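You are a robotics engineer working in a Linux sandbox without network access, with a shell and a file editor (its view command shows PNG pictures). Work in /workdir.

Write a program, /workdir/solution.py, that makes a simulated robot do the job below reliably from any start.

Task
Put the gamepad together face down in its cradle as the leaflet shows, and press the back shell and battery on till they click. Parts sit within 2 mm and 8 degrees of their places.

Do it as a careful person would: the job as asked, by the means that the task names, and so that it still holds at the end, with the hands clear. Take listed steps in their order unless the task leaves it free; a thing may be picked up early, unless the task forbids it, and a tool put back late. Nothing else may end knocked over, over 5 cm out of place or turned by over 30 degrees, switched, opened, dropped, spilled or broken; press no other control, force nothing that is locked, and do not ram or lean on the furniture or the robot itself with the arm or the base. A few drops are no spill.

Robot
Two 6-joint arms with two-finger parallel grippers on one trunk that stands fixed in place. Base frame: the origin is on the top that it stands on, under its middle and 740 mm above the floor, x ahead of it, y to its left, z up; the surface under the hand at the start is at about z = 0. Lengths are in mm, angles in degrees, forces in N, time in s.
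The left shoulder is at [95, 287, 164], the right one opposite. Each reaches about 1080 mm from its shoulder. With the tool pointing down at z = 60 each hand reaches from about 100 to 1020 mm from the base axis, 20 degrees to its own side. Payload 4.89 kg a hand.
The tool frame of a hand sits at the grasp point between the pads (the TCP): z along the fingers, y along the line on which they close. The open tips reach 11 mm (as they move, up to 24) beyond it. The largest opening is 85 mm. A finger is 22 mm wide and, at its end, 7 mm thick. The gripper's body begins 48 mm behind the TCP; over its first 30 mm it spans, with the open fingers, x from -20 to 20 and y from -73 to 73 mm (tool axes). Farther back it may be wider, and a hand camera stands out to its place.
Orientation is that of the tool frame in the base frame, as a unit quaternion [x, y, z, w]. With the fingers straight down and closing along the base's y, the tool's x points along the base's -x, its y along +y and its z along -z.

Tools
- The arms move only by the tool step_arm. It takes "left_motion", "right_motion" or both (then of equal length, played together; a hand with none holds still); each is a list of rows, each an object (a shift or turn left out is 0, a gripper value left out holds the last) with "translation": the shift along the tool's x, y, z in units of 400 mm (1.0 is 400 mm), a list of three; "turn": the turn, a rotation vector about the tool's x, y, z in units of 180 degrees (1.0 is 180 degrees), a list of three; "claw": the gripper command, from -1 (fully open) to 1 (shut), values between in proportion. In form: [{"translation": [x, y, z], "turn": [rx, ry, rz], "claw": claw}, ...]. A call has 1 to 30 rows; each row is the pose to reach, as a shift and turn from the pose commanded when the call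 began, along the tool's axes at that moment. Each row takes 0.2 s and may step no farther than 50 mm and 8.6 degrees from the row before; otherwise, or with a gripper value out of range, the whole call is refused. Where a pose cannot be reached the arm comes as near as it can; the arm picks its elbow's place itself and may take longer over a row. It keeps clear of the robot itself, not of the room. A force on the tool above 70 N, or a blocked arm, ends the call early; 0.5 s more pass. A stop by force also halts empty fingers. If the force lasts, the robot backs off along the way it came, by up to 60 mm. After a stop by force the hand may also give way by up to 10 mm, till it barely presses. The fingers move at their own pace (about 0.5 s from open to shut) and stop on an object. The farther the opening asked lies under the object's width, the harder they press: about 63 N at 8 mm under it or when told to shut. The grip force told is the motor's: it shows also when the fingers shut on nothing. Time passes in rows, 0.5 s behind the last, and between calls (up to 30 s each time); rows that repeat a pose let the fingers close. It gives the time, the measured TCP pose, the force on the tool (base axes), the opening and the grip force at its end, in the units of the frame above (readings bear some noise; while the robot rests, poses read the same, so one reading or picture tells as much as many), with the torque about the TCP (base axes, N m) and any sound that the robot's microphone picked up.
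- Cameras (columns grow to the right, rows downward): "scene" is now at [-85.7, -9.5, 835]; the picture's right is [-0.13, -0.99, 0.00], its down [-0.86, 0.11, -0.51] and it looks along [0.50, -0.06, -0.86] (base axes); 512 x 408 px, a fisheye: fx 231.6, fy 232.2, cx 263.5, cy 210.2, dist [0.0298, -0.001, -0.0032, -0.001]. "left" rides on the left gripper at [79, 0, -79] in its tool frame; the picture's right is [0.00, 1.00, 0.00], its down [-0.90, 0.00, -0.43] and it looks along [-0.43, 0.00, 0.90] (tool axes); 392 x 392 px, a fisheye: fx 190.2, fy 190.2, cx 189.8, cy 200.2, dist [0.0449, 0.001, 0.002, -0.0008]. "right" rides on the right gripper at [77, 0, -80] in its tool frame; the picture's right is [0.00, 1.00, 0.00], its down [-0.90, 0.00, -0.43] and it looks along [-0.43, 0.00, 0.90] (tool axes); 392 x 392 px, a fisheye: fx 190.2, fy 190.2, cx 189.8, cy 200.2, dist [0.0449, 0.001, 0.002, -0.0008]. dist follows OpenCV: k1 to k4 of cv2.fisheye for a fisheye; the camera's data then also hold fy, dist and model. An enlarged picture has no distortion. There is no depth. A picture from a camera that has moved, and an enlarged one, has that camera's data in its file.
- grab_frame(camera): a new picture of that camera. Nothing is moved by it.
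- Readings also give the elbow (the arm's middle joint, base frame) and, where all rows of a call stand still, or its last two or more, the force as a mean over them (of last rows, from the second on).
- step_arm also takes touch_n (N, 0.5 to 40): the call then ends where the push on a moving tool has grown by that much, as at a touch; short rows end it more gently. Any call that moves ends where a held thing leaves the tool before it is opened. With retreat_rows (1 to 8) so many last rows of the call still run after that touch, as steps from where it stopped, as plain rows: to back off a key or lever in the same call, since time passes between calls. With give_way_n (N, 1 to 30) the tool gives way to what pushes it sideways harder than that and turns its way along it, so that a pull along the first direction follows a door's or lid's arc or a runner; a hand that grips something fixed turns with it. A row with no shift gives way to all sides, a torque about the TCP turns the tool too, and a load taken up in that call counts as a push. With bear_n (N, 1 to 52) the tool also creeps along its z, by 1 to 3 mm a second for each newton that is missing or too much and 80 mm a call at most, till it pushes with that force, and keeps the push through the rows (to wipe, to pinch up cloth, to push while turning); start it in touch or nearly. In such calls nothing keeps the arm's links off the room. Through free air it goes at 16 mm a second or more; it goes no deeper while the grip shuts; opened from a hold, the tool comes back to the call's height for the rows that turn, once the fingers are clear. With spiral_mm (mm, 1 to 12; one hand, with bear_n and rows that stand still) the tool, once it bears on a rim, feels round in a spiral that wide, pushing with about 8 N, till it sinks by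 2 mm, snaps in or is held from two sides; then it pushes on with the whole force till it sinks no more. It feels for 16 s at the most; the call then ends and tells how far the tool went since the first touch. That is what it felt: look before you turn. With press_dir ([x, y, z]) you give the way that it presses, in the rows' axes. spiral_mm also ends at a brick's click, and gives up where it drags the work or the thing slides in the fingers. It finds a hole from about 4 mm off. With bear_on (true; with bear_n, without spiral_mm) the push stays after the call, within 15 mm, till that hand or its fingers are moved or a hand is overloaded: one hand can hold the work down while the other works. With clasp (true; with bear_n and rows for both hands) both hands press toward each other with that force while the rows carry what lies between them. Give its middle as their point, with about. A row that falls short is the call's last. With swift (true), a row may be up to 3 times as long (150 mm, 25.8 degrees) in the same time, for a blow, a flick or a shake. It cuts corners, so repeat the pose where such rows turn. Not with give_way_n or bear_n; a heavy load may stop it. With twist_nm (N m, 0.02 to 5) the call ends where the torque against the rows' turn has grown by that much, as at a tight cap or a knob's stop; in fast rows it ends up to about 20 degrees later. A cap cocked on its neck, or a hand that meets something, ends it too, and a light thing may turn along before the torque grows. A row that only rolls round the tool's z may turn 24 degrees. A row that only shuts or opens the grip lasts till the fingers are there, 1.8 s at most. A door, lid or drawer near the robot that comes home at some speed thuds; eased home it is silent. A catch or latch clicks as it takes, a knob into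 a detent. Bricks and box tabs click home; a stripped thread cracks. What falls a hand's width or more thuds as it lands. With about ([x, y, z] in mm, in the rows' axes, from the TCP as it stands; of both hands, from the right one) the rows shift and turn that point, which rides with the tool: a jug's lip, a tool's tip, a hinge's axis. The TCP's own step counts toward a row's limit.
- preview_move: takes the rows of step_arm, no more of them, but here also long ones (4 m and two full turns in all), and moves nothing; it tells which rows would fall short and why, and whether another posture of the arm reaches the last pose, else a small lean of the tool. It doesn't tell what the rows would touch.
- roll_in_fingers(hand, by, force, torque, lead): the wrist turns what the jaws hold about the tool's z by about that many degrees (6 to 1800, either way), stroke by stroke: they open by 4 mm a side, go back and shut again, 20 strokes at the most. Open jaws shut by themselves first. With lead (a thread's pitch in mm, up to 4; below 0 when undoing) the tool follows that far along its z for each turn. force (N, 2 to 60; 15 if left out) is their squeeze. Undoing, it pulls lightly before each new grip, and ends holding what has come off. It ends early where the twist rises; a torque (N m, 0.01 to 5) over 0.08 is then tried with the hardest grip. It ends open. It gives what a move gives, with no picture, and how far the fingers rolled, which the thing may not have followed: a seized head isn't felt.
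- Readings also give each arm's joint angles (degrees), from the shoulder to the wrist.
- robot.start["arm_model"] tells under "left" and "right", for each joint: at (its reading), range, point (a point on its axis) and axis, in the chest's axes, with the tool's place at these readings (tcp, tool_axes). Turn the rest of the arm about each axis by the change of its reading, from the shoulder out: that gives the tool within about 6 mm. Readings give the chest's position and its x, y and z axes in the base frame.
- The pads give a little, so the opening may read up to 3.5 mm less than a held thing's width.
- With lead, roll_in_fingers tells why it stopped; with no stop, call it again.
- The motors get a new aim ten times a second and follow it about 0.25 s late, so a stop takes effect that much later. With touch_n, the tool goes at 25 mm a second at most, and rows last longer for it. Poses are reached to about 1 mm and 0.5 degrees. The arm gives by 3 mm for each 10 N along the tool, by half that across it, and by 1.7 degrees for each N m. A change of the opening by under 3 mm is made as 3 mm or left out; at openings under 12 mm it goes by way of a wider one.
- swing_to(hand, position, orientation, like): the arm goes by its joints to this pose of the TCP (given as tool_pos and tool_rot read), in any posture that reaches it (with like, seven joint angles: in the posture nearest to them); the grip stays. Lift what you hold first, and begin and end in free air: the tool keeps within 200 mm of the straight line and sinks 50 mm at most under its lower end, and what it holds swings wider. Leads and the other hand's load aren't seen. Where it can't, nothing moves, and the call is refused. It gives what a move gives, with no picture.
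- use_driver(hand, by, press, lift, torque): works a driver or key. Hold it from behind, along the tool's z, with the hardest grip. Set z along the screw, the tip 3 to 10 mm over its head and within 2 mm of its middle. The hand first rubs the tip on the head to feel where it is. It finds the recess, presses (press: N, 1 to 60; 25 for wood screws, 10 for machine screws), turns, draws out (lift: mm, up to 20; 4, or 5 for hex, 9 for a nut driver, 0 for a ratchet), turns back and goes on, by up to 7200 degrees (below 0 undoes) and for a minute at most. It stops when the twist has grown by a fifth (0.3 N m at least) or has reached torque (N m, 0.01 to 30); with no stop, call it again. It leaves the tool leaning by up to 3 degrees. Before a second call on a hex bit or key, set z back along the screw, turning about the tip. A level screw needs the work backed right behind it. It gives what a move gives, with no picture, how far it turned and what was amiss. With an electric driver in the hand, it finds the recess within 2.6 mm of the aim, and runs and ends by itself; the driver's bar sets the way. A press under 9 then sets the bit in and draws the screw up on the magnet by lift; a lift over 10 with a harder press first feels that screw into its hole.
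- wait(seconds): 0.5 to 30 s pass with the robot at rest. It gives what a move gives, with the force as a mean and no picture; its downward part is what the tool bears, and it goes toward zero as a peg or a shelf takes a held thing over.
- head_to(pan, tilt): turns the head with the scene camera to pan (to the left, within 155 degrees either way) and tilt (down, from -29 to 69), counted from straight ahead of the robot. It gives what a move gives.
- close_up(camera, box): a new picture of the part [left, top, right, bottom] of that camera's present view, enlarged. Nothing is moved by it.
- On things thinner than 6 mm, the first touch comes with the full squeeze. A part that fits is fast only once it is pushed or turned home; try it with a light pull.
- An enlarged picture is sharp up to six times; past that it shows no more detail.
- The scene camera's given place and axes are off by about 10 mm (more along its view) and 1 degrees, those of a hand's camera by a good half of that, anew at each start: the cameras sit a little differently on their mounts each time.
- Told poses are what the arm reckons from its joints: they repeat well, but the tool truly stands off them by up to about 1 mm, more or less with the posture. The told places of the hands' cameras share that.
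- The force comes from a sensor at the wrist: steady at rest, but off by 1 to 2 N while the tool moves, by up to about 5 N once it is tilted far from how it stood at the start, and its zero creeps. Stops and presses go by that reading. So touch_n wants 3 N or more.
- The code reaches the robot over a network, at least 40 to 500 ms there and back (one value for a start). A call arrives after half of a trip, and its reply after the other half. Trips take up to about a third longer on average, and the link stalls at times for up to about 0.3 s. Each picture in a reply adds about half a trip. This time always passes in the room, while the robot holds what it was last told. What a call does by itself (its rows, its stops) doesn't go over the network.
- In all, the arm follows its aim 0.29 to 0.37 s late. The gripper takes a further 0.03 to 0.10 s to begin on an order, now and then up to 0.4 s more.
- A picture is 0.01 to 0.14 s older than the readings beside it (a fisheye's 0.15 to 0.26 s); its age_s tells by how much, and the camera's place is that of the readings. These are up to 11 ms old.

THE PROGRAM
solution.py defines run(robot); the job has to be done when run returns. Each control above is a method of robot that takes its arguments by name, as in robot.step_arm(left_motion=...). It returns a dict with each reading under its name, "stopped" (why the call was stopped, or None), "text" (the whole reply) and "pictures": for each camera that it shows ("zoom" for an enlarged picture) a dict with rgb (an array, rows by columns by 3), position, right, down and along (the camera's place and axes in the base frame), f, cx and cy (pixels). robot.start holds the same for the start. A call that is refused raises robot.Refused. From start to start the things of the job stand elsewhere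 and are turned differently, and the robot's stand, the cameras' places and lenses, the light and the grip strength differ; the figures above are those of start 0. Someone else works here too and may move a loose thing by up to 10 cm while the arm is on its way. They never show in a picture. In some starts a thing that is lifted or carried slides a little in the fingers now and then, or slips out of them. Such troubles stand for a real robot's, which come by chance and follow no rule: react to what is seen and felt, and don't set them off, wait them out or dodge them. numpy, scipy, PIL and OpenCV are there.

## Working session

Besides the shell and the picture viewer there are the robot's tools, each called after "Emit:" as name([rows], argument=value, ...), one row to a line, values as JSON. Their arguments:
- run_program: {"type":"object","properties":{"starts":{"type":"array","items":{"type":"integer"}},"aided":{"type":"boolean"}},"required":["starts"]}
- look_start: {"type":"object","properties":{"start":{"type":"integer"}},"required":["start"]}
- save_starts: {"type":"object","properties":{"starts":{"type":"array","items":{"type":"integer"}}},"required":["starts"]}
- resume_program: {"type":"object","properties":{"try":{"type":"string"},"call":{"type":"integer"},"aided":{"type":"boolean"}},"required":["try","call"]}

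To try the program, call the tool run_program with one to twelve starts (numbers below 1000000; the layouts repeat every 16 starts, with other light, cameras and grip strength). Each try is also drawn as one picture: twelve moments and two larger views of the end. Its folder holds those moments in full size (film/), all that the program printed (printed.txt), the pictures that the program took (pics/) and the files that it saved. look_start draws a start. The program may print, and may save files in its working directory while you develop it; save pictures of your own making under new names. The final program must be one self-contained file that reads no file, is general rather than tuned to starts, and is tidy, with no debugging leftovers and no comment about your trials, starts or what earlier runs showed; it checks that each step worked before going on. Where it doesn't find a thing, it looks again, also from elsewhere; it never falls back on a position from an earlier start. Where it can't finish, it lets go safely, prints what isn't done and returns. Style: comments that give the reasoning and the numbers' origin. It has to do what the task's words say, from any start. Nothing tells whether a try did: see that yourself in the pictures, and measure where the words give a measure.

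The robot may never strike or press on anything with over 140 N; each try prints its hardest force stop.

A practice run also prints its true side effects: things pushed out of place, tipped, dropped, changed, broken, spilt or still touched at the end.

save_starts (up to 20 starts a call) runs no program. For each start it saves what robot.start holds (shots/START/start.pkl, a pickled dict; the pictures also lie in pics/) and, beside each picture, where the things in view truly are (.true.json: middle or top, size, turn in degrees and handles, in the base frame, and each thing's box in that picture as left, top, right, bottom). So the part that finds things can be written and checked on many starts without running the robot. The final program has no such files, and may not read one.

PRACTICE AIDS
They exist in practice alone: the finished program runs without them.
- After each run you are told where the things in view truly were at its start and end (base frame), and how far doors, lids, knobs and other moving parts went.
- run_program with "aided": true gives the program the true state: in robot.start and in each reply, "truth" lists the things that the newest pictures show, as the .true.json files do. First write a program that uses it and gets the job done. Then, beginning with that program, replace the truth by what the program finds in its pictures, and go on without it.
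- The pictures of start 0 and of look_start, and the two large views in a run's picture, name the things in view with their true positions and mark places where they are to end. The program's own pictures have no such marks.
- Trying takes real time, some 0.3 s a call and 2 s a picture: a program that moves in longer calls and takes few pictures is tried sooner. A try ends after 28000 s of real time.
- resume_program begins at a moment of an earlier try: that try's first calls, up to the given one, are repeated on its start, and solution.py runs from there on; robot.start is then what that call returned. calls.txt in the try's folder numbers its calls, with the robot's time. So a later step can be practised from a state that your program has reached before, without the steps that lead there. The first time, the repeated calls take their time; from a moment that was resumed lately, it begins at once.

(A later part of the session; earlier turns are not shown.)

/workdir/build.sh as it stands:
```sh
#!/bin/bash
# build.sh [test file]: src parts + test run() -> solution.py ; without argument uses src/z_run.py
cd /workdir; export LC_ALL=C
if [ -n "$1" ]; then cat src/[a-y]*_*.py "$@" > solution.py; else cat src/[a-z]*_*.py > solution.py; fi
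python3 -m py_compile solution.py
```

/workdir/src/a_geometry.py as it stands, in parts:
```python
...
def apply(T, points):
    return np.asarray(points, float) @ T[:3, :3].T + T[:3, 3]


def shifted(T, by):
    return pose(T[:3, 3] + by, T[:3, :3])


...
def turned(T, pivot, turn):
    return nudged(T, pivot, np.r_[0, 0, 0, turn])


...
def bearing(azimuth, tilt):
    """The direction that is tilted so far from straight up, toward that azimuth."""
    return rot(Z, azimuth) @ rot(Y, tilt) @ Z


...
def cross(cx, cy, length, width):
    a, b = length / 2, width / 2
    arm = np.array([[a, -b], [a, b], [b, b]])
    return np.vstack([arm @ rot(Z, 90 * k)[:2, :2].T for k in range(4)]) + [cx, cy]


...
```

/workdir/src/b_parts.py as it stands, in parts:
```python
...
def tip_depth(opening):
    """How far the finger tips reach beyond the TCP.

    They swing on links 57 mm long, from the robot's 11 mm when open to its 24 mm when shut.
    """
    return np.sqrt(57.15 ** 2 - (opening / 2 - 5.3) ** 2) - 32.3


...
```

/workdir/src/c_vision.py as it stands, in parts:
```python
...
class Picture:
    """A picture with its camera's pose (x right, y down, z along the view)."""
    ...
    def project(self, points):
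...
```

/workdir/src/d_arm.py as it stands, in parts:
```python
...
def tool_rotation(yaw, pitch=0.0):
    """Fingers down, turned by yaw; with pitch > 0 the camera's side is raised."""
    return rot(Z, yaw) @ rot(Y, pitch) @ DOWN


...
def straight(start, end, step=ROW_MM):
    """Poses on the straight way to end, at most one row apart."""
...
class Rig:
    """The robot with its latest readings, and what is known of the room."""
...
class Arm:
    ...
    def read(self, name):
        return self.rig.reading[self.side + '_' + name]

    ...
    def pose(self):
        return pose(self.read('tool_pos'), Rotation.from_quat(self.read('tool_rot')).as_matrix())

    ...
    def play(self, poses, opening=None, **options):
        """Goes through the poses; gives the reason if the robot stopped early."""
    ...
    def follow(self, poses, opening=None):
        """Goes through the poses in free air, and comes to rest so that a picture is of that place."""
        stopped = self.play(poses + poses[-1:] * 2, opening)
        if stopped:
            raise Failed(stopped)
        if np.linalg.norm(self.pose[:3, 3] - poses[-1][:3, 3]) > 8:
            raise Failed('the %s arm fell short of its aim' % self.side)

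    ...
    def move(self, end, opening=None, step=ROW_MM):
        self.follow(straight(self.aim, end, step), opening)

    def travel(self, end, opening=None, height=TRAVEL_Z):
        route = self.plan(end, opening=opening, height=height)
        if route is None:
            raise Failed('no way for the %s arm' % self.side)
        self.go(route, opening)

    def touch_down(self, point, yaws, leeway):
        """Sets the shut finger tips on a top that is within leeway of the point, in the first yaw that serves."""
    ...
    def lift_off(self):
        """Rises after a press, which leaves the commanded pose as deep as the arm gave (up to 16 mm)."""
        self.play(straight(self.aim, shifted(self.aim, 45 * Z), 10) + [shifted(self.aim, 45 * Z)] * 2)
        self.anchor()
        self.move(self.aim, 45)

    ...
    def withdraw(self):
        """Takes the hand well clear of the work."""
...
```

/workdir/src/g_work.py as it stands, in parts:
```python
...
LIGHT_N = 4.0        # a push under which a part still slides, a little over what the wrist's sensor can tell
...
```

```bash
cd /workdir && cat > /tmp/t_probe.py <<'E'
def tell(robot, what):
    seen = {}
    for cam in ('right', 'scene'):
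        for t in robot.grab_frame(camera=cam).get('truth', []):
            if any(w in t['name'] for w in ('strip', 'circuit', 'battery')):
                seen[t['name'][-7:]] = '%s yaw %s tilt %s %s %s' % (t['centre'], t['yaw'], t['tilt'], t['foot_top_z'], cam)
    print(what, seen)


def run(robot):
    np.set_printoptions(suppress=True, precision=2, linewidth=150)
    g = robot.grab_frame(camera='right')['pictures']['right']; robot.start['pictures'] = {'left': g, 'right': g}
    rig = Rig(robot); arm = rig.right
    tell(robot, 'start')
    arm.move(shifted(arm.aim, np.array([0, 0, 80.])))
    tell(robot, 'up')
    arm.withdraw()
    tell(robot, 'away')
    robot.wait(seconds=10)
    tell(robot, 'later')
E
./build.sh /tmp/t_probe.py; grep -n "def withdraw" -A16 src/d_arm.py; grep -n "def lift_off" -A12 src/d_arm.py
```

```text
431:    def withdraw(self):
432-        """Takes the hand well clear of the work."""
433-        here = self.pose
434-        for end in (pose(OPEN_PLACE, tool_rotation(0)), pose(OPEN_PLACE, here[:3, :3]), shifted(here, 80 * Z)):
435-            route = self.plan(end)
436-            if route:
437-                return self.go(route)
438-        raise Failed('no way for the %s arm' % self.side)
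439-
440-    def park(self):
441-        """Swings the arm round its foot to behind the robot, where its elbow and shoulder are out of the way."""
442-        outward = 1 if self.side == 'left' else -1
443-        for azimuth, height in itertools.product((140 * outward, 120 * outward, 95 * outward), (400, OVER_ALL_Z)):
444-            end = pose(self.chain.base + rot(Z, azimuth) @ [400, 0, height], tool_rotation(azimuth))
445-            route = self.plan(end, height=height)
446-            if route:
447-                return self.go(route)
353:    def lift_off(self):
354-        """Rises after a press, which leaves the commanded pose as deep as the arm gave (up to 16 mm)."""
355-        self.play(straight(self.aim, shifted(self.aim, 45 * Z), 10) + [shifted(self.aim, 45 * Z)] * 2)
356-        self.anchor()
357-        self.move(self.aim, 45)
358-
359-    def feel_height(self, point, yaws, leeway):
360-        self.touch_down(point, yaws, leeway)
361-        height = self.pose[2, 3] - tip_depth(0)
362-        self.move(shifted(self.aim, 40 * Z), 40)
363-        return height
364-
365-    # The hand's camera
```

Emit:
resume_program(try="062_start256009", call=673, aided=true)

```text
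start 256009: the program ran to its end; ended at 1089 s after 13 calls; force stops 0; side effects: none; picture: runs/066_start256009/film.png
truly, at the start (base frame, mm): gamepad face shell middle [393.0, 176.0, 26.0], turned 89.0 degrees; orange gamepad button middle [314.0, 236.0, 16.0], turned -147.0 degrees; pink gamepad button middle [309.0, 274.0, 16.0], turned -122.0 degrees; blue gamepad button middle [159.0, 52.0, 6.0], turned 101.0 degrees; menu key strip middle [199.0, 303.0, 6.0], turned 24.0 degrees; shoulder key middle [176.0, 176.0, 5.0], turned 91.0 degrees; shoulder key middle [214.0, 182.0, 15.0], turned -33.0 degrees; small vibration motor middle [260.0, 303.0, 9.0], turned 7.0 degrees; rubber contact pad middle [228.0, -145.0, 21.0], turned -90.0 degrees; rubber contact pad middle [228.0, -210.0, 21.0], turned -90.0 degrees; gamepad circuit board middle [300.0, -210.0, 23.0], turned -90.0 degrees; gamepad back shell middle [395.0, -210.0, 19.0], turned -90.0 degrees; clip-on battery middle [371.0, 26.0, 17.0], turned -147.0 degrees; hinges case middle [657.0, -515.0, 32.0], turned -95.0 degrees; gamepad leaflet middle [597.0, -7.0, 133.0], turned -83.0 degrees; fuses case middle [667.0, 342.0, 32.0], turned -92.0 degrees
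truly, at the end (base frame, mm): gamepad back shell middle [256.0, -11.0, 42.0], turned -90.0 degrees; clip-on battery middle [267.0, -11.0, 56.0], turned -90.0 degrees; gamepad kit board middle [320.0, -10.0, 10.0], turned -90.0 degrees; gamepad cradle middle [255.0, -10.0, 20.0], turned -90.0 degrees; gamepad leaflet middle [597.0, -7.0, 133.0], turned -83.0 degrees
start {'battery': '[267.0, -11.0, 56.0] yaw -90.0 tilt 0 [49.0, 63.0] scene'}
up {'battery': '[267.0, -11.0, 56.0] yaw -90.0 tilt 0 [49.0, 63.0] scene'}
away {'battery': '[267.0, -11.0, 56.0] yaw -90.0 tilt 0 [49.0, 63.0] scene'}
later {'battery': '[267.0, -11.0, 56.0] yaw -90.0 tilt 0 [49.0, 63.0] scene'}
```

```bash
cd /workdir && python3 - <<'E'
s=open('/tmp/t_probe.py').read()
a=s.index("    tell(robot, 'start')")
s=s[:a]+"""    tell(robot, 'start')
    arm.play([arm.aim] * 4, bear_n=13)
    tell(robot, 'pressed %d' % rig.snaps)
    arm.lift_off()
    tell(robot, 'up')
    arm.withdraw()
    tell(robot, 'away')
    robot.wait(seconds=10)
    tell(robot, 'later')
"""
open('/tmp/t_probe.py','w').write(s)
E
./build.sh /tmp/t_probe.py
```

```text
(no output)
```

Emit:
resume_program(try="062_start256009", call=673, aided=true)

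```text
start 256009: the program ran to its end; ended at 1094 s after 18 calls; force stops 0; side effects: none; picture: runs/067_start256009/film.png
truly, at the start (base frame, mm): gamepad face shell middle [393.0, 176.0, 26.0], turned 89.0 degrees; orange gamepad button middle [314.0, 236.0, 16.0], turned -147.0 degrees; pink gamepad button middle [309.0, 274.0, 16.0], turned -122.0 degrees; blue gamepad button middle [159.0, 52.0, 6.0], turned 101.0 degrees; menu key strip middle [199.0, 303.0, 6.0], turned 24.0 degrees; shoulder key middle [176.0, 176.0, 5.0], turned 91.0 degrees; shoulder key middle [214.0, 182.0, 15.0], turned -33.0 degrees; small vibration motor middle [260.0, 303.0, 9.0], turned 7.0 degrees; rubber contact pad middle [228.0, -145.0, 21.0], turned -90.0 degrees; rubber contact pad middle [228.0, -210.0, 21.0], turned -90.0 degrees; gamepad circuit board middle [300.0, -210.0, 23.0], turned -90.0 degrees; gamepad back shell middle [395.0, -210.0, 19.0], turned -90.0 degrees; clip-on battery middle [371.0, 26.0, 17.0], turned -147.0 degrees; hinges case middle [657.0, -515.0, 32.0], turned -95.0 degrees; gamepad leaflet middle [597.0, -7.0, 133.0], turned -83.0 degrees; fuses case middle [667.0, 342.0, 32.0], turned -92.0 degrees
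truly, at the end (base frame, mm): gamepad back shell middle [256.0, -10.0, 42.0], turned -90.0 degrees; clip-on battery middle [268.0, -10.0, 55.0], turned -90.0 degrees; gamepad kit board middle [320.0, -10.0, 10.0], turned -90.0 degrees; gamepad cradle middle [255.0, -10.0, 20.0], turned -90.0 degrees; gamepad leaflet middle [597.0, -7.0, 133.0], turned -83.0 degrees
start {'battery': '[267.0, -11.0, 56.0] yaw -90.0 tilt 0 [49.0, 63.0] scene'}
pressed 1 {'battery': '[268.0, -10.0, 55.0] yaw -90.0 tilt 0 [48.0, 62.0] scene'}
up {'battery': '[268.0, -10.0, 55.0] yaw -90.0 tilt 0 [48.0, 62.0] scene'}
away {'battery': '[268.0, -10.0, 55.0] yaw -90.0 tilt 0 [48.0, 62.0] scene'}
later {'battery': '[268.0, -10.0, 55.0] yaw -90.0 tilt 0 [48.0, 62.0] scene'}
```

```bash
cd /workdir && cat > solution.py <<'E'
def run(robot):
    for t in robot.start.get('truth', []):
        print(t)
E
```

```text
(no output)
```

Emit:
resume_program(try="062_start256009", call=673, aided=true)

```text
start 256009: the program ran to its end; ended at 1072 s after 0 calls; force stops 0; side effects: gp battery is still touched; picture: runs/068_start256009/film.png
truly, at the start (base frame, mm): gamepad face shell middle [393.0, 176.0, 26.0], turned 89.0 degrees; orange gamepad button middle [314.0, 236.0, 16.0], turned -147.0 degrees; pink gamepad button middle [309.0, 274.0, 16.0], turned -122.0 degrees; blue gamepad button middle [159.0, 52.0, 6.0], turned 101.0 degrees; menu key strip middle [199.0, 303.0, 6.0], turned 24.0 degrees; shoulder key middle [176.0, 176.0, 5.0], turned 91.0 degrees; shoulder key middle [214.0, 182.0, 15.0], turned -33.0 degrees; small vibration motor middle [260.0, 303.0, 9.0], turned 7.0 degrees; rubber contact pad middle [228.0, -145.0, 21.0], turned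 -90.0 degrees; rubber contact pad middle [228.0, -210.0, 21.0], turned -90.0 degrees; gamepad circuit board middle [300.0, -210.0, 23.0], turned -90.0 degrees; gamepad back shell middle [395.0, -210.0, 19.0], turned -90.0 degrees; clip-on battery middle [371.0, 26.0, 17.0], turned -147.0 degrees; hinges case middle [657.0, -515.0, 32.0], turned -95.0 degrees; gamepad leaflet middle [597.0, -7.0, 133.0], turned -83.0 degrees; fuses case middle [667.0, 342.0, 32.0], turned -92.0 degrees
truly, at the end (base frame, mm): gamepad face shell middle [256.0, -11.0, 33.0], turned -90.0 degrees; shoulder key middle [293.0, -51.0, 30.0], turned -90.0 degrees; gamepad back shell middle [256.0, -11.0, 42.0], turned -90.0 degrees; clip-on battery middle [268.0, -11.0, 56.0], turned -90.0 degrees; gamepad cradle middle [255.0, -10.0, 20.0], turned -90.0 degrees; gamepad kit board middle [320.0, -10.0, 10.0], turned -90.0 degrees; gamepad leaflet middle [597.0, -7.0, 133.0], turned -83.0 degrees
{'name': 'gamepad face shell', 'centre': [256.0, -11.0, 33.0], 'size': [152.0, 78.0, 20.0], 'yaw': -90.0, 'tilt': 0, 'foot_top_z': [23.0, 43.0]}
{'name': 'shoulder key', 'centre': [293.0, -51.0, 30.0], 'size': [36.0, 12.0, 10.0], 'yaw': -90.0, 'tilt': 0, 'foot_top_z': [25.0, 35.0]}
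{'name': 'gamepad back shell', 'centre': [256.0, -11.0, 42.0], 'size': [152.0, 78.0, 18.0], 'yaw': -90.0, 'tilt': 0, 'foot_top_z': [33.0, 52.0]}
{'name': 'clip-on battery', 'centre': [268.0, -11.0, 56.0], 'size': [56.0, 32.0, 14.0], 'yaw': -90.0, 'tilt': 0, 'foot_top_z': [49.0, 63.0]}
{'name': 'gamepad cradle', 'centre': [255.0, -10.0, 20.0], 'size': [180.0, 104.0, 19.0], 'yaw': -90.0, 'tilt': 0, 'foot_top_z': [10.0, 29.0]}
{'name': 'gamepad kit board', 'centre': [320.0, -10.0, 10.0], 'size': [600.0, 260.0, 20.0], 'yaw': -90.0, 'tilt': 0, 'foot_top_z': [0.0, 20.0]}
{'name': 'gamepad leaflet', 'centre': [597.0, -7.0, 133.0], 'size': [420.0, 193.0, 265.0], 'yaw': -83.0, 'tilt': 0, 'foot_top_z': [0.0, 265.0]}
```

Emit:
resume_program(try="062_start256009", call=680, aided=true)

```text
start 256009: the program ran to its end; ended at 1083 s after 0 calls; force stops 0; side effects: none; picture: runs/069_start256009/film.png
truly, at the start (base frame, mm): gamepad face shell middle [393.0, 176.0, 26.0], turned 89.0 degrees; orange gamepad button middle [314.0, 236.0, 16.0], turned -147.0 degrees; pink gamepad button middle [309.0, 274.0, 16.0], turned -122.0 degrees; blue gamepad button middle [159.0, 52.0, 6.0], turned 101.0 degrees; menu key strip middle [199.0, 303.0, 6.0], turned 24.0 degrees; shoulder key middle [176.0, 176.0, 5.0], turned 91.0 degrees; shoulder key middle [214.0, 182.0, 15.0], turned -33.0 degrees; small vibration motor middle [260.0, 303.0, 9.0], turned 7.0 degrees; rubber contact pad middle [228.0, -145.0, 21.0], turned -90.0 degrees; rubber contact pad middle [228.0, -210.0, 21.0], turned -90.0 degrees; gamepad circuit board middle [300.0, -210.0, 23.0], turned -90.0 degrees; gamepad back shell middle [395.0, -210.0, 19.0], turned -90.0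 degrees; clip-on battery middle [371.0, 26.0, 17.0], turned -147.0 degrees; hinges case middle [657.0, -515.0, 32.0], turned -95.0 degrees; gamepad leaflet middle [597.0, -7.0, 133.0], turned -83.0 degrees; fuses case middle [667.0, 342.0, 32.0], turned -92.0 degrees
truly, at the end (base frame, mm): gamepad back shell middle [256.0, -10.0, 42.0], turned -90.0 degrees; clip-on battery middle [268.0, -10.0, 55.0], turned -90.0 degrees; gamepad kit board middle [320.0, -10.0, 10.0], turned -90.0 degrees; gamepad cradle middle [255.0, -10.0, 20.0], turned -90.0 degrees; gamepad leaflet middle [597.0, -7.0, 133.0], turned -83.0 degrees
{'name': 'gamepad face shell', 'centre': [256.0, -10.0, 33.0], 'size': [152.0, 78.0, 20.0], 'yaw': -90.0, 'tilt': 0, 'foot_top_z': [23.0, 43.0]}
{'name': 'shoulder key', 'centre': [293.0, -51.0, 30.0], 'size': [36.0, 12.0, 10.0], 'yaw': -90.0, 'tilt': 0, 'foot_top_z': [25.0, 35.0]}
{'name': 'gamepad back shell', 'centre': [256.0, -10.0, 42.0], 'size': [152.0, 78.0, 18.0], 'yaw': -90.0, 'tilt': 0, 'foot_top_z': [33.0, 52.0]}
{'name': 'clip-on battery', 'centre': [268.0, -10.0, 55.0], 'size': [56.0, 32.0, 14.0], 'yaw': -90.0, 'tilt': 0, 'foot_top_z': [48.0, 62.0]}
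{'name': 'gamepad kit board', 'centre': [320.0, -10.0, 10.0], 'size': [600.0, 260.0, 20.0], 'yaw': -90.0, 'tilt': 0, 'foot_top_z': [0.0, 20.0]}
{'name': 'gamepad cradle', 'centre': [255.0, -10.0, 20.0], 'size': [180.0, 104.0, 19.0], 'yaw': -90.0, 'tilt': 0, 'foot_top_z': [10.0, 29.0]}
{'name': 'gamepad leaflet', 'centre': [597.0, -7.0, 133.0], 'size': [420.0, 193.0, 265.0], 'yaw': -83.0, 'tilt': 0, 'foot_top_z': [0.0, 265.0]}
```

```bash
cd /workdir && grep -n "def tool_rotation" -A8 src/d_arm.py; grep -n "def play" -A32 src/d_arm.py; grep -n "def zoom" -A22 src/d_arm.py; grep -n "def plan" -A6 src/d_arm.py
```

```text
34:def tool_rotation(yaw, pitch=0.0):
35-    """Fingers down, turned by yaw; with pitch > 0 the camera's side is raised."""
36-    return rot(Z, yaw) @ rot(Y, pitch) @ DOWN
37-
38-
39-def yaw_of(T):
40-    """The tool's turn about the vertical, once its lean is taken out."""
41-    return heading((turn_onto(T[:3, 2], -Z) @ T[:3, :3] @ DOWN)[:, 0])
42-
281:    def play(self, poses, opening=None, **options):
282-        """Goes through the poses; gives the reason if the robot stopped early."""
283-        while poses:
284-            # A call holds 30 rows, and a row's turn is counted from the call's start.
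285-            count = 20 if len(poses) > 24 else len(poses)
286-            motion = {self.side + '_motion': self.rows(poses[:count], opening)}
287-            stopped = self.rig.call('step_arm', **motion, **options)['stopped']
288-            reached, aim = self.pose, poses[count - 1]
289-            if stopped and 'as was asked' not in stopped: note('STOP', stopped[:150], shown(reached))  #D
290-            if stopped and "row's line" in stopped:
291-                aim = min(np.linspace(self.aim, aim, 200), key=lambda T: distance(T, reached))
292-            # After a press, a stop by force or a row that fell short, the command is where the tool stands.
293-            # Otherwise the tool is within 1 mm and 0.5 degrees of it, and a light touch may double that.
294-            kept = 'bear_n' not in options and distance(aim, reached) < 2.5 and turn_between(aim, reached) < 1.5
295-            self.aim = aim if kept else reached
296-            if stopped:
297-                return stopped
298-            poses = poses[count:]
299-        return None
300-
301-    def anchor(self):
302-        """Makes the commanded pose the measured one, so that the next short moves end as near their aims as can be."""
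303-        self.aim = self.pose
304-        self.rig.call('swing_to', hand=self.side, position=self.read('tool_pos'), orientation=self.read('tool_rot'),
305-                      like=self.read('joint angles'))
306-
307-    def poise(self, T, point, lean):
308-        """Goes to T, and makes it exact for this point (in tool axes).
309-
310-        Poses are reached to half a millimetre each way; a lean of up to so many degrees makes that up.
311-        """
312-        self.move(T, step=8)
313-        self.anchor()
387:    def zoom(self, points, margin=5.0):
388-        """An enlarged picture that holds these points, with a margin (mm) round them."""
389-        wide = Picture(self.lens, self.pose @ self.mount @ self.correction)
390-        points = np.atleast_2d(points)
391-        pixels = wide.project(points)
392-        size = np.array(wide.rgb.shape[1::-1])
393-        # Past six times an enlarged picture shows no more detail.
394-        half = np.ptp(pixels, axis=0).max() / 2 + margin * wide.f[0] / np.linalg.norm(points.mean(0) - wide.eye)
395-        half = np.clip(half, size.min() / 12, size.min() / 2 - 1)
396-        centre = np.clip((pixels.min(0) + pixels.max(0)) / 2, half, size - half)
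397-        box = [int(round(v)) for v in (*(centre - half), *(centre + half))]
398-        return self.picture(self.rig.call('close_up', camera=self.side, box=box)['pictures']['zoom'])
399-
400-    def viewpoints(self, target, eye, yaws=None):
401-        """Tool poses with the camera at eye and the target well in view, those with the least turning first."""
402-        present = yaw_of(self.pose)
403-        found = []
404-        for yaw in (present + np.arange(-150, 181, 30) if yaws is None else yaws):
405-            for pitch in (0, 15, -15, 30, 45):
406-                R = tool_rotation(yaw, pitch)
407-                view = Picture(self.lens, pose(eye - R @ CAMERA_AT, R) @ self.mount)
408-                view.tool, view.opening = view.camera @ inv(self.mount), self.opening
409-                off_axis = angle_between(target - eye, view.camera[:3, 2])
240:    def plan(self, end, then=(), opening=None, height=TRAVEL_Z):
241-        """A way to end that the arm can go, and from which it can go on through the poses of then."""
242-        here, onward = self.pose, through(end, *then)
243-        # Where the arm would meet the robot's body, it may first step toward the open, or go back the way it came.
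244-        aside = shifted(here, 80 * unit((OPEN_PLACE - here[:3, 3]) * [1, 1, 0]) + 15 * Z)
245-        back = [lifted(T, min(height, here[2, 3] + 10 * k)) for k, T in enumerate(self.came_by[::-1])]
246-        for lead in ([here], [here, aside], [here] + back):
```

```bash
cd /workdir && cat > /tmp/t_probe.py <<'E'
def tell(robot, what):
    r = robot.grab_frame(camera='scene')
    print(what, {t['name'][-14:]: '%s yaw %s tilt %s' % (t['centre'], t['yaw'], t['tilt']) for t in r.get('truth', []) if any(w in t['name'] for w in ('strip', 'face', 'white'))})
    return r


def run(robot):
    np.set_printoptions(suppress=True, precision=2, linewidth=150)
    g = robot.grab_frame(camera='right')['pictures']['right']; robot.start['pictures'] = {'left': g, 'right': g}
    rig = Rig(robot); arm = rig.right
    on = pose((267, -10, 27 + tip_depth(56)), tool_rotation(90))
    arm.travel(shifted(on, 70 * Z), 70)
    arm.play(straight(arm.aim, on, 3) + [on] * 2, touch_n=5)
    arm.play([arm.aim] * 3, 50)
    print(arm.opening, arm.read('grip_force'), arm.pose[:3, 3])
    arm.move(shifted(arm.aim, 200 * Z), step=10)
    arm.travel(pose((300, -60, 300), tool_rotation(90)))
    for axis in (Y,):
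        end = turned(arm.aim, arm.aim[:3, 3], 80 * axis)
        arm.follow(straight(arm.aim, end))
    r = tell(robot, 'tilted')
    p = r['pictures']['scene']
    P = Picture(p, pose(p['position'], np.stack([p['right'], p['down'], p['along']], 1)))
    u, v = P.project(apply(arm.pose, [[0, 0, 25]]))[0]
    robot.close_up(camera='scene', box=[int(u - 40), int(v - 34), int(u + 40), int(v + 34)])
E
./build.sh /tmp/t_probe.py
```

```text
(no output)
```

Emit:
resume_program(try="062_start256009", call=680, aided=true)

```text
start 256009: the program crashed; ended at 1100 s after 7 calls; force stops 0; side effects: gp front is still touched; gp rear is still touched; picture: runs/070_start256009/film.png
truly, at the start (base frame, mm): gamepad face shell middle [393.0, 176.0, 26.0], turned 89.0 degrees; orange gamepad button middle [314.0, 236.0, 16.0], turned -147.0 degrees; pink gamepad button middle [309.0, 274.0, 16.0], turned -122.0 degrees; blue gamepad button middle [159.0, 52.0, 6.0], turned 101.0 degrees; menu key strip middle [199.0, 303.0, 6.0], turned 24.0 degrees; shoulder key middle [176.0, 176.0, 5.0], turned 91.0 degrees; shoulder key middle [214.0, 182.0, 15.0], turned -33.0 degrees; small vibration motor middle [260.0, 303.0, 9.0], turned 7.0 degrees; rubber contact pad middle [228.0, -145.0, 21.0], turned -90.0 degrees; rubber contact pad middle [228.0, -210.0, 21.0], turned -90.0 degrees; gamepad circuit board middle [300.0, -210.0, 23.0], turned -90.0 degrees; gamepad back shell middle [395.0, -210.0, 19.0], turned -90.0 degrees; clip-on battery middle [371.0, 26.0, 17.0], turned -147.0 degrees; hinges case middle [657.0, -515.0, 32.0], turned -95.0 degrees; gamepad leaflet middle [597.0, -7.0, 133.0], turned -83.0 degrees; fuses case middle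 [667.0, 342.0, 32.0], turned -92.0 degrees
truly, at the end (base frame, mm): gamepad face shell middle [256.0, -10.0, 233.0], turned -90.0 degrees; gamepad back shell middle [256.0, -10.0, 242.0], turned -90.0 degrees; clip-on battery middle [268.0, -10.0, 255.0], turned -90.0 degrees; gamepad cradle middle [255.0, -10.0, 20.0], turned -90.0 degrees; gamepad kit board middle [320.0, -10.0, 10.0], turned -90.0 degrees; gamepad leaflet middle [597.0, -7.0, 133.0], turned -83.0 degrees
56.0 25.2 [266.8 -10.9  47.7]
Traceback (most recent call last):
  File "solution.py", line 2551, in run
    arm.travel(pose((300, -60, 300), tool_rotation(90)))
    ~~~~~~~~~~^^^^^^^^^^^^^^^^^^^^^^^^^^^^^^^^^^^^^^^^^^
  File "solution.py", line 1312, in travel
    raise Failed('no way for the %s arm' % self.side)
<run_path>.Failed: no way for the right arm
```

```bash
cd /workdir && python3 - <<'E'
s=open('/tmp/t_probe.py').read()
a=s.index("    arm.travel(pose((300"); b=s.index("    r = tell(robot, 'tilted')")
s=s[:a]+"""    arm.move(shifted(arm.aim, np.array([60, -60, 200.])), step=15)
    end = turned(arm.aim, arm.aim[:3, 3], 88 * Y)
    print(arm.play(straight(arm.aim, end) + [end] * 2), arm.pose)
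"""+s[b:]
open('/tmp/t_probe.py','w').write(s)
E
./build.sh /tmp/t_probe.py
```

```text
(no output)
```

Emit:
resume_program(try="062_start256009", call=680, aided=true)

```text
start 256009: the program ran to its end; ended at 1108 s after 11 calls; force stops 0; side effects: gp front is still touched; gp rear is still touched; picture: runs/071_start256009/film.png
truly, at the start (base frame, mm): gamepad face shell middle [393.0, 176.0, 26.0], turned 89.0 degrees; orange gamepad button middle [314.0, 236.0, 16.0], turned -147.0 degrees; pink gamepad button middle [309.0, 274.0, 16.0], turned -122.0 degrees; blue gamepad button middle [159.0, 52.0, 6.0], turned 101.0 degrees; menu key strip middle [199.0, 303.0, 6.0], turned 24.0 degrees; shoulder key middle [176.0, 176.0, 5.0], turned 91.0 degrees; shoulder key middle [214.0, 182.0, 15.0], turned -33.0 degrees; small vibration motor middle [260.0, 303.0, 9.0], turned 7.0 degrees; rubber contact pad middle [228.0, -145.0, 21.0], turned -90.0 degrees; rubber contact pad middle [228.0, -210.0, 21.0], turned -90.0 degrees; gamepad circuit board middle [300.0, -210.0, 23.0], turned -90.0 degrees; gamepad back shell middle [395.0, -210.0, 19.0], turned -90.0 degrees; clip-on battery middle [371.0, 26.0, 17.0], turned -147.0 degrees; hinges case middle [657.0, -515.0, 32.0], turned -95.0 degrees; gamepad leaflet middle [597.0, -7.0, 133.0], turned -83.0 degrees; fuses case middle [667.0, 342.0, 32.0], turned -92.0 degrees
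truly, at the end (base frame, mm): gamepad face shell middle [312.0, -68.0, 458.0], turned -90.0 degrees; cross key middle [305.0, -116.0, 452.0], turned -90.0 degrees; orange gamepad button middle [306.0, -20.0, 439.0], turned -93.0 degrees; green gamepad button middle [306.0, -8.0, 451.0], turned 97.0 degrees; pink gamepad button middle [305.0, -20.0, 464.0], turned 88.0 degrees; blue gamepad button middle [306.0, -33.0, 451.0], turned -89.0 degrees; white gamepad button middle [306.0, -69.0, 439.0], turned 91.0 degrees; menu key strip middle [306.0, -69.0, 460.0], turned 90.0 degrees; shoulder key middle [310.0, -109.0, 420.0], turned -90.0 degrees; shoulder key middle [311.0, -29.0, 420.0], turned -90.0 degrees; gamepad back shell middle [321.0, -69.0, 458.0], turned -90.0 degrees; clip-on battery middle [334.0, -69.0, 447.0], turned -90.0 degrees; gamepad cradle middle [255.0, -10.0, 20.0], turned -90.0 degrees; gamepad kit board middle [320.0, -10.0, 10.0], turned -90.0 degrees
56.0 25.2 [266.8 -10.8  47.8]
None [[ -0.    -0.03  -1.   326.8 ]
 [ -1.     0.     0.   -68.8 ]
 [  0.     1.    -0.03 447.9 ]
 [  0.     0.     0.     1.  ]]
tilted {'pad face shell': '[312.0, -68.0, 458.0] yaw -90.0 tilt 88'}
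```

```bash
cd /workdir && ls runs/071_start256009/pics; cp $(ls runs/071_start256009/pics/*zoom.png | tail -1) v/a.png
```

```text
738_right.json
738_right.png
747_scene.json
747_scene.png
748_zoom.json
748_zoom.png
```

View /workdir/v/a.png

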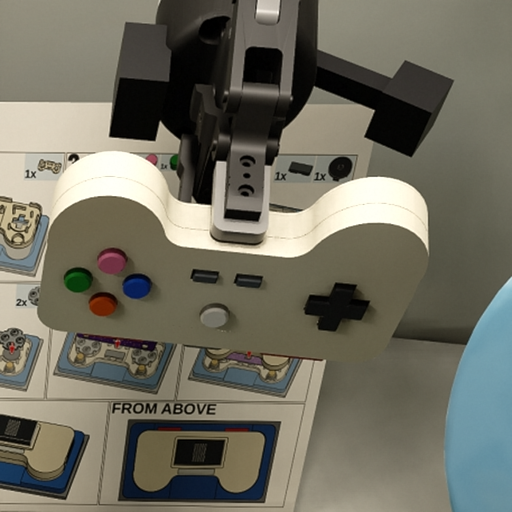

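```bash
cd /workdir; cat > solution.py <<'E'
def run(robot):
    pass
E
```

```text
(no output)
```

Emit:
resume_program(try="062_start256009", call=680)

```text
start 256009: the program ran to its end; ended at 1083 s after 0 calls; force stops 0; side effects: none; picture: runs/072_start256009/film.png
truly, at the start (base frame, mm): gamepad face shell middle [393.0, 176.0, 26.0], turned 89.0 degrees; orange gamepad button middle [314.0, 236.0, 16.0], turned -147.0 degrees; pink gamepad button middle [309.0, 274.0, 16.0], turned -122.0 degrees; blue gamepad button middle [159.0, 52.0, 6.0], turned 101.0 degrees; menu key strip middle [199.0, 303.0, 6.0], turned 24.0 degrees; shoulder key middle [176.0, 176.0, 5.0], turned 91.0 degrees; shoulder key middle [214.0, 182.0, 15.0], turned -33.0 degrees; small vibration motor middle [260.0, 303.0, 9.0], turned 7.0 degrees; rubber contact pad middle [228.0, -145.0, 21.0], turned -90.0 degrees; rubber contact pad middle [228.0, -210.0, 21.0], turned -90.0 degrees; gamepad circuit board middle [300.0, -210.0, 23.0], turned -90.0 degrees; gamepad back shell middle [395.0, -210.0, 19.0], turned -90.0 degrees; clip-on battery middle [371.0, 26.0, 17.0], turned -147.0 degrees; hinges case middle [657.0, -515.0, 32.0], turned -95.0 degrees; gamepad leaflet middle [597.0, -7.0, 133.0], turned -83.0 degrees; fuses case middle [667.0, 342.0, 32.0], turned -92.0 degrees
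truly, at the end (base frame, mm): gamepad back shell middle [256.0, -10.0, 42.0], turned -90.0 degrees; clip-on battery middle [268.0, -10.0, 55.0], turned -90.0 degrees; gamepad kit board middle [320.0, -10.0, 10.0], turned -90.0 degrees; gamepad cradle middle [255.0, -10.0, 20.0], turned -90.0 degrees; gamepad leaflet middle [597.0, -7.0, 133.0], turned -83.0 degrees
```

View /workdir/runs/062_start256009/film.png

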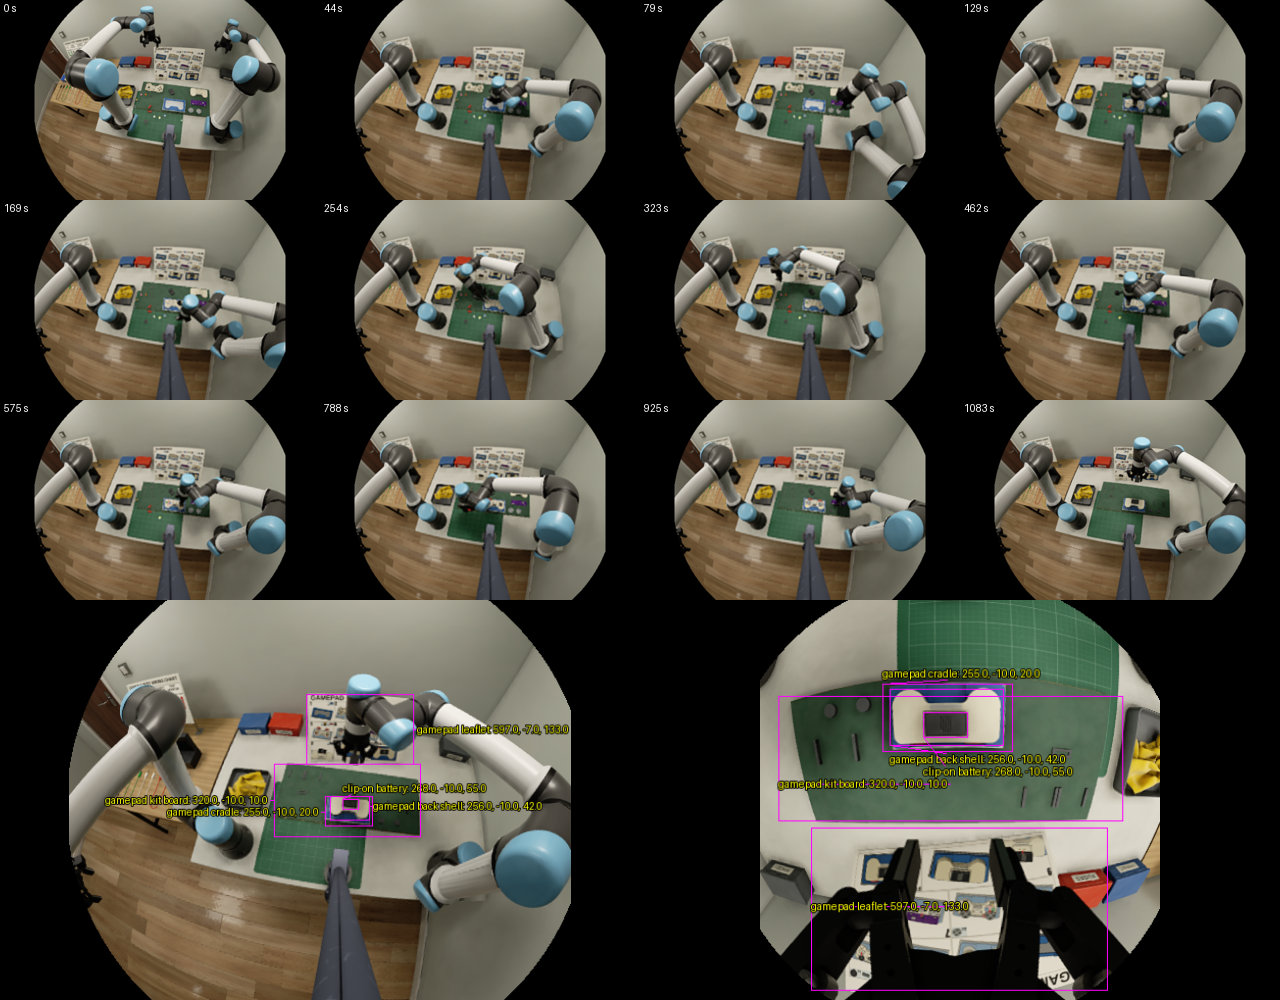

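```bash
cd /workdir && cat > solution.py <<'E'
def run(robot):
    for r in (robot.start, robot.grab_frame(camera='scene')):
        print([(t['name'][-12:], t['centre'], t['yaw'], t['tilt']) for t in r.get('truth', []) if any(w in t['name'] for w in ('strip', 'key', 'circuit'))])
E
```

```text
(no output)
```

Emit:
resume_program(try="062_start256009", call=624, aided=true)

```text
start 256009: the program ran to its end; ended at 990 s after 1 calls; force stops 0; side effects: none; picture: runs/073_start256009/film.png
truly, at the start (base frame, mm): gamepad face shell middle [393.0, 176.0, 26.0], turned 89.0 degrees; orange gamepad button middle [314.0, 236.0, 16.0], turned -147.0 degrees; pink gamepad button middle [309.0, 274.0, 16.0], turned -122.0 degrees; blue gamepad button middle [159.0, 52.0, 6.0], turned 101.0 degrees; menu key strip middle [199.0, 303.0, 6.0], turned 24.0 degrees; shoulder key middle [176.0, 176.0, 5.0], turned 91.0 degrees; shoulder key middle [214.0, 182.0, 15.0], turned -33.0 degrees; small vibration motor middle [260.0, 303.0, 9.0], turned 7.0 degrees; rubber contact pad middle [228.0, -145.0, 21.0], turned -90.0 degrees; rubber contact pad middle [228.0, -210.0, 21.0], turned -90.0 degrees; gamepad circuit board middle [300.0, -210.0, 23.0], turned -90.0 degrees; gamepad back shell middle [395.0, -210.0, 19.0], turned -90.0 degrees; clip-on battery middle [371.0, 26.0, 17.0], turned -147.0 degrees; hinges case middle [657.0, -515.0, 32.0], turned -95.0 degrees; gamepad leaflet middle [597.0, -7.0, 133.0], turned -83.0 degrees; fuses case middle [667.0, 342.0, 32.0], turned -92.0 degrees
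truly, at the end (base frame, mm): gamepad face shell middle [256.0, -11.0, 33.0], turned -90.0 degrees; orange gamepad button middle [274.0, 38.0, 26.0], turned -147.0 degrees; pink gamepad button middle [249.0, 38.0, 26.0], turned 57.0 degrees; blue gamepad button middle [262.0, 25.0, 26.0], turned -52.0 degrees; menu key strip middle [252.0, -10.0, 27.0], turned 90.0 degrees; shoulder key middle [293.0, -50.0, 30.0], turned -90.0 degrees; shoulder key middle [293.0, 29.0, 30.0], turned -90.0 degrees; small vibration motor middle [229.0, 42.0, 34.0], turned -97.0 degrees; rubber contact pad middle [262.0, -58.0, 35.0], turned 91.0 degrees; rubber contact pad middle [262.0, 38.0, 35.0], turned 90.0 degrees; gamepad circuit board middle [263.0, -11.0, 41.0], turned -90.0 degrees; gamepad back shell middle [256.0, -11.0, 44.0], turned -90.0 degrees; clip-on battery middle [371.0, 26.0, 17.0], turned -147.0 degrees; gamepad cradle middle [255.0, -10.0, 20.0], turned -90.0 degrees; gamepad kit board middle [320.0, -10.0, 10.0], turned -90.0 degrees; gamepad leaflet middle [597.0, -7.0, 133.0], turned -83.0 degrees
[('nu key strip', [252.0, -10.0, 27.0], 90.0, 0), ('shoulder key', [293.0, -50.0, 30.0], -90.0, 1), ('shoulder key', [293.0, 29.0, 30.0], -90.0, 0), ('ircuit board', [263.0, -11.0, 41.0], -90.0, 2)]
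[('nu key strip', [252.0, -10.0, 27.0], 90.0, 0), ('shoulder key', [293.0, -50.0, 30.0], -90.0, 1), ('shoulder key', [293.0, 29.0, 30.0], -90.0, 0), ('ircuit board', [263.0, -11.0, 41.0], -90.0, 2)]
```

```bash
cd /workdir && cat > /tmp/t_probe.py <<'E'
def tell(robot, what):
    r = robot.grab_frame(camera='scene')
    print(what, [(t['name'][-12:], t['centre'], t['yaw'], t['tilt']) for t in r.get('truth', []) if any(w in t['name'] for w in ('strip', 'pink', 'circuit'))])


def run(robot):
    np.set_printoptions(suppress=True, precision=2, linewidth=150)
    g = robot.grab_frame(camera='right')['pictures']['right']; robot.start['pictures'] = {'left': g, 'right': g}
    rig = Rig(robot); arm = rig.right
    arm.touch_down(np.array([268, -10, 48.5]), [90], 4)
    tell(robot, 'touch')
    stir = [shifted(arm.aim, 1.5 * bearing(azimuth, 90)) for azimuth in range(0, 361, 30)]
    arm.play([arm.aim] * 2 + stir + [arm.aim] * 4, bear_n=LIGHT_N)
    tell(robot, 'stirred')
    for push in (13, 26, 39, 52):
        if not rig.snaps:
            arm.play([arm.aim] * 4, bear_n=push)
            tell(robot, 'push %d snaps %d' % (push, rig.snaps))
    arm.lift_off()
    tell(robot, 'up')
    arm.withdraw()
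    tell(robot, 'away')
E
./build.sh /tmp/t_probe.py
```

```text
(no output)
```

Emit:
resume_program(try="062_start256009", call=624, aided=true)

```text
start 256009: the program ran to its end; ended at 1013 s after 20 calls; force stops 0; side effects: none; picture: runs/074_start256009/film.png
truly, at the start (base frame, mm): gamepad face shell middle [393.0, 176.0, 26.0], turned 89.0 degrees; orange gamepad button middle [314.0, 236.0, 16.0], turned -147.0 degrees; pink gamepad button middle [309.0, 274.0, 16.0], turned -122.0 degrees; blue gamepad button middle [159.0, 52.0, 6.0], turned 101.0 degrees; menu key strip middle [199.0, 303.0, 6.0], turned 24.0 degrees; shoulder key middle [176.0, 176.0, 5.0], turned 91.0 degrees; shoulder key middle [214.0, 182.0, 15.0], turned -33.0 degrees; small vibration motor middle [260.0, 303.0, 9.0], turned 7.0 degrees; rubber contact pad middle [228.0, -145.0, 21.0], turned -90.0 degrees; rubber contact pad middle [228.0, -210.0, 21.0], turned -90.0 degrees; gamepad circuit board middle [300.0, -210.0, 23.0], turned -90.0 degrees; gamepad back shell middle [395.0, -210.0, 19.0], turned -90.0 degrees; clip-on battery middle [371.0, 26.0, 17.0], turned -147.0 degrees; hinges case middle [657.0, -515.0, 32.0], turned -95.0 degrees; gamepad leaflet middle [597.0, -7.0, 133.0], turned -83.0 degrees; fuses case middle [667.0, 342.0, 32.0], turned -92.0 degrees
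truly, at the end (base frame, mm): gamepad face shell middle [256.0, -10.0, 33.0], turned -90.0 degrees; shoulder key middle [293.0, -50.0, 30.0], turned -90.0 degrees; shoulder key middle [293.0, 30.0, 30.0], turned -90.0 degrees; gamepad back shell middle [256.0, -10.0, 42.0], turned -90.0 degrees; clip-on battery middle [371.0, 26.0, 17.0], turned -147.0 degrees; gamepad kit board middle [320.0, -10.0, 10.0], turned -90.0 degrees; gamepad cradle middle [255.0, -10.0, 20.0], turned -90.0 degrees; gamepad leaflet middle [597.0, -7.0, 133.0], turned -83.0 degrees
touch []
stirred []
push 13 snaps 0 []
push 26 snaps 0 []
push 39 snaps 1 []
up []
away []
```

```bash
cd /workdir && awk 'NR>=735 {printf "%s:%s(%.1f) ", $1, substr($4,1,4), $2-p} {p=$2}' runs/062_start112008/calls.txt | sed 's/ [0-9]*:\(swin\|prev\)([0-9.]*)//g' | cut -c1-1500; cat > /tmp/t_probe.py <<'E'
def underside(robot, rig, y0):
    arm = rig.right
    R = np.stack([[0, -0.66, -0.75], np.cross([0, -0.75, 0.66], [0, -0.66, -0.75]), [0, -0.75, 0.66]], 1)
    q = Rotation.from_matrix(R).as_quat()
    on = pose((267, y0, 27 + tip_depth(56)), tool_rotation(90))
    arm.travel(shifted(on, 70 * Z), 70)
    arm.play(straight(arm.aim, on, 3) + [on] * 2, touch_n=5)
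    arm.play([arm.aim] * 3, 50)
    arm.move(shifted(arm.aim, 20 * Z), step=1)
    arm.move(pose((300, -60, 600), tool_rotation(90)), step=10)
    rig.left.travel(pose((400, 330, 420), tool_rotation(0)), height=420)
    robot.swing_to(hand='left', position=[300, 53, 411], orientation=q.tolist())
    r = robot.close_up(camera='left', box=[110, 110, 270, 270])
    print([(t['name'][-12:], t['centre'], t['yaw'], t['tilt']) for t in r.get('truth', [])])


def run(robot):
    np.set_printoptions(suppress=True, precision=2, linewidth=150)
    g = robot.grab_frame(camera='right')['pictures']['right']; robot.start['pictures'] = {'left': g, 'right': g}
    rig = Rig(robot); rig.leaflet_x = 560
    underside(robot, rig, 40)
E
./build.sh /tmp/t_probe.py
```

```text
735:step(2.4) 737:clos(0.2) 738:clos(0.1) 739:step(1.4) 740:step(2.0) 742:step(1.4) 743:step(1.6) 744:step(1.4) 745:step(1.3) 747:step(1.4) 748:step(2.0) 749:step(1.4) 750:step(1.4) 752:step(1.4) 753:step(2.3) 754:step(1.4) 755:step(1.4) 757:step(1.4) 758:step(2.1) 759:step(1.4) 760:step(1.4) 762:step(1.4) 763:step(1.9) 764:step(1.3) 765:step(2.1) 767:clos(0.1) 768:clos(0.2) 769:step(1.3) 770:step(2.0) 772:step(1.4) 773:step(1.4) 774:step(1.3) 775:step(1.5) 777:step(1.4) 778:step(1.2) 779:step(1.5) 780:step(1.4) 782:step(1.4) 783:step(1.7) 784:step(1.4) 785:step(1.4) 787:step(1.4) 788:step(2.8) 789:step(1.4) 790:step(1.4) 792:step(1.4) 793:step(1.8) 794:step(1.4) 795:step(1.4) 797:step(1.5) 798:step(1.9) 799:step(1.4) 800:step(1.4) 802:step(1.4) 803:step(1.9) 804:step(1.4) 805:step(2.0) 807:clos(0.1) 808:clos(0.2) 809:step(1.3) 810:step(2.0) 812:step(1.5) 813:step(1.4) 814:step(1.4) 815:step(1.4) 817:step(1.4) 818:step(1.9) 819:step(1.4) 820:step(1.4) 822:step(1.4) 823:step(1.7) 824:step(1.4) 825:step(1.4) 827:step(1.4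) 828:step(3.2) 829:step(1.5) 830:step(1.3) 832:step(1.5) 833:step(1.3) 834:step(1.3) 835:step(1.4) 837:step(1.5) 838:step(2.0) 839:step(1.5) 840:step(1.4) 842:step(1.4) 843:step(1.9) 844:step(1.4) 845:step(1.4) 847:step(1.4) 848:step(2.2) 849:step(1.5) 850:step(1.4) 852:step(1.4) 853:step(2.0) 854:step(1.4) 855:step(2.0) 857:clos(0.1) 858:clos(0.2) 859:step(1.4) 862:step(2.2) 864:step(1.0) 865:step(1.8) 867:step(1.4) 868:step(1.4) 869:step(1.4) 870:step(1.4) 87
```

Emit:
resume_program(try="062_start112008", call=913, aided=true)

```text
start 112008: the program crashed; ended at 1536 s after 14 calls; force stops 0; side effects: gp front is still touched; gp rear is still touched; picture: runs/075_start112008/film.png
truly, at the start (base frame, mm): gamepad face shell middle [406.0, 223.0, 26.0], turned 80.0 degrees; cross key middle [141.0, 188.0, 6.0], turned 174.0 degrees; orange gamepad button middle [44.0, 155.0, 6.0], turned 29.0 degrees; green gamepad button middle [174.0, 353.0, 6.0], turned -88.0 degrees; pink gamepad button middle [118.0, 100.0, 6.0], turned -84.0 degrees; blue gamepad button middle [62.0, 63.0, 6.0], turned 133.0 degrees; white gamepad button middle [133.0, 28.0, 6.0], turned -53.0 degrees; menu key strip middle [212.0, 173.0, 16.0], turned 160.0 degrees; shoulder key middle [320.0, 354.0, 5.0], turned 151.0 degrees; shoulder key middle [260.0, 271.0, 15.0], turned -112.0 degrees; small vibration motor middle [273.0, 186.0, 19.0], turned 151.0 degrees; small vibration motor middle [163.0, 243.0, 9.0], turned -174.0 degrees; rubber contact pad middle [228.0, -95.0, 21.0], turned -90.0 degrees; rubber contact pad middle [228.0, -160.0, 21.0], turned -90.0 degrees; gamepad circuit board middle [300.0, -160.0, 23.0], turned -90.0 degrees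; gamepad back shell middle [417.0, -103.0, 19.0], turned 93.0 degrees
truly, at the end (base frame, mm): gamepad face shell middle [289.0, -58.0, 586.0], turned -90.0 degrees; green gamepad button middle [295.0, 2.0, 580.0], turned 174.0 degrees; menu key strip middle [284.0, -57.0, 579.0], turned 76.0 degrees; shoulder key middle [326.0, -98.0, 583.0], turned -91.0 degrees; shoulder key middle [326.0, -18.0, 583.0], turned -89.0 degrees; small vibration motor middle [263.0, -111.0, 587.0], turned -97.0 degrees; small vibration motor middle [263.0, -5.0, 587.0], turned -39.0 degrees; gamepad back shell middle [289.0, -59.0, 595.0], turned -90.0 degrees; clip-on battery middle [301.0, -59.0, 607.0], turned 90.0 degrees; duster middle [298.0, 485.0, 23.0], its own corners [[286.0, 573.0, 25.0], [280.0, 487.0, 5.0], [259.0, 429.0, 10.0], [378.0, 486.0, 6.0]], 19% lying open
Traceback (most recent call last):
  File "solution.py", line 2555, in run
    underside(robot, rig, 40)
    ~~~~~~~~~^^^^^^^^^^^^^^^^
  File "solution.py", line 2546, in underside
    robot.swing_to(hand='left', position=[300, 53, 411], orientation=q.tolist())
    ~~~~~~~~~~~~~~^^^^^^^^^^^^^^^^^^^^^^^^^^^^^^^^^^^^^^^^^^^^^^^^^^^^^^^^^^^^^^
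Refused: it found no way there; nothing moved
```

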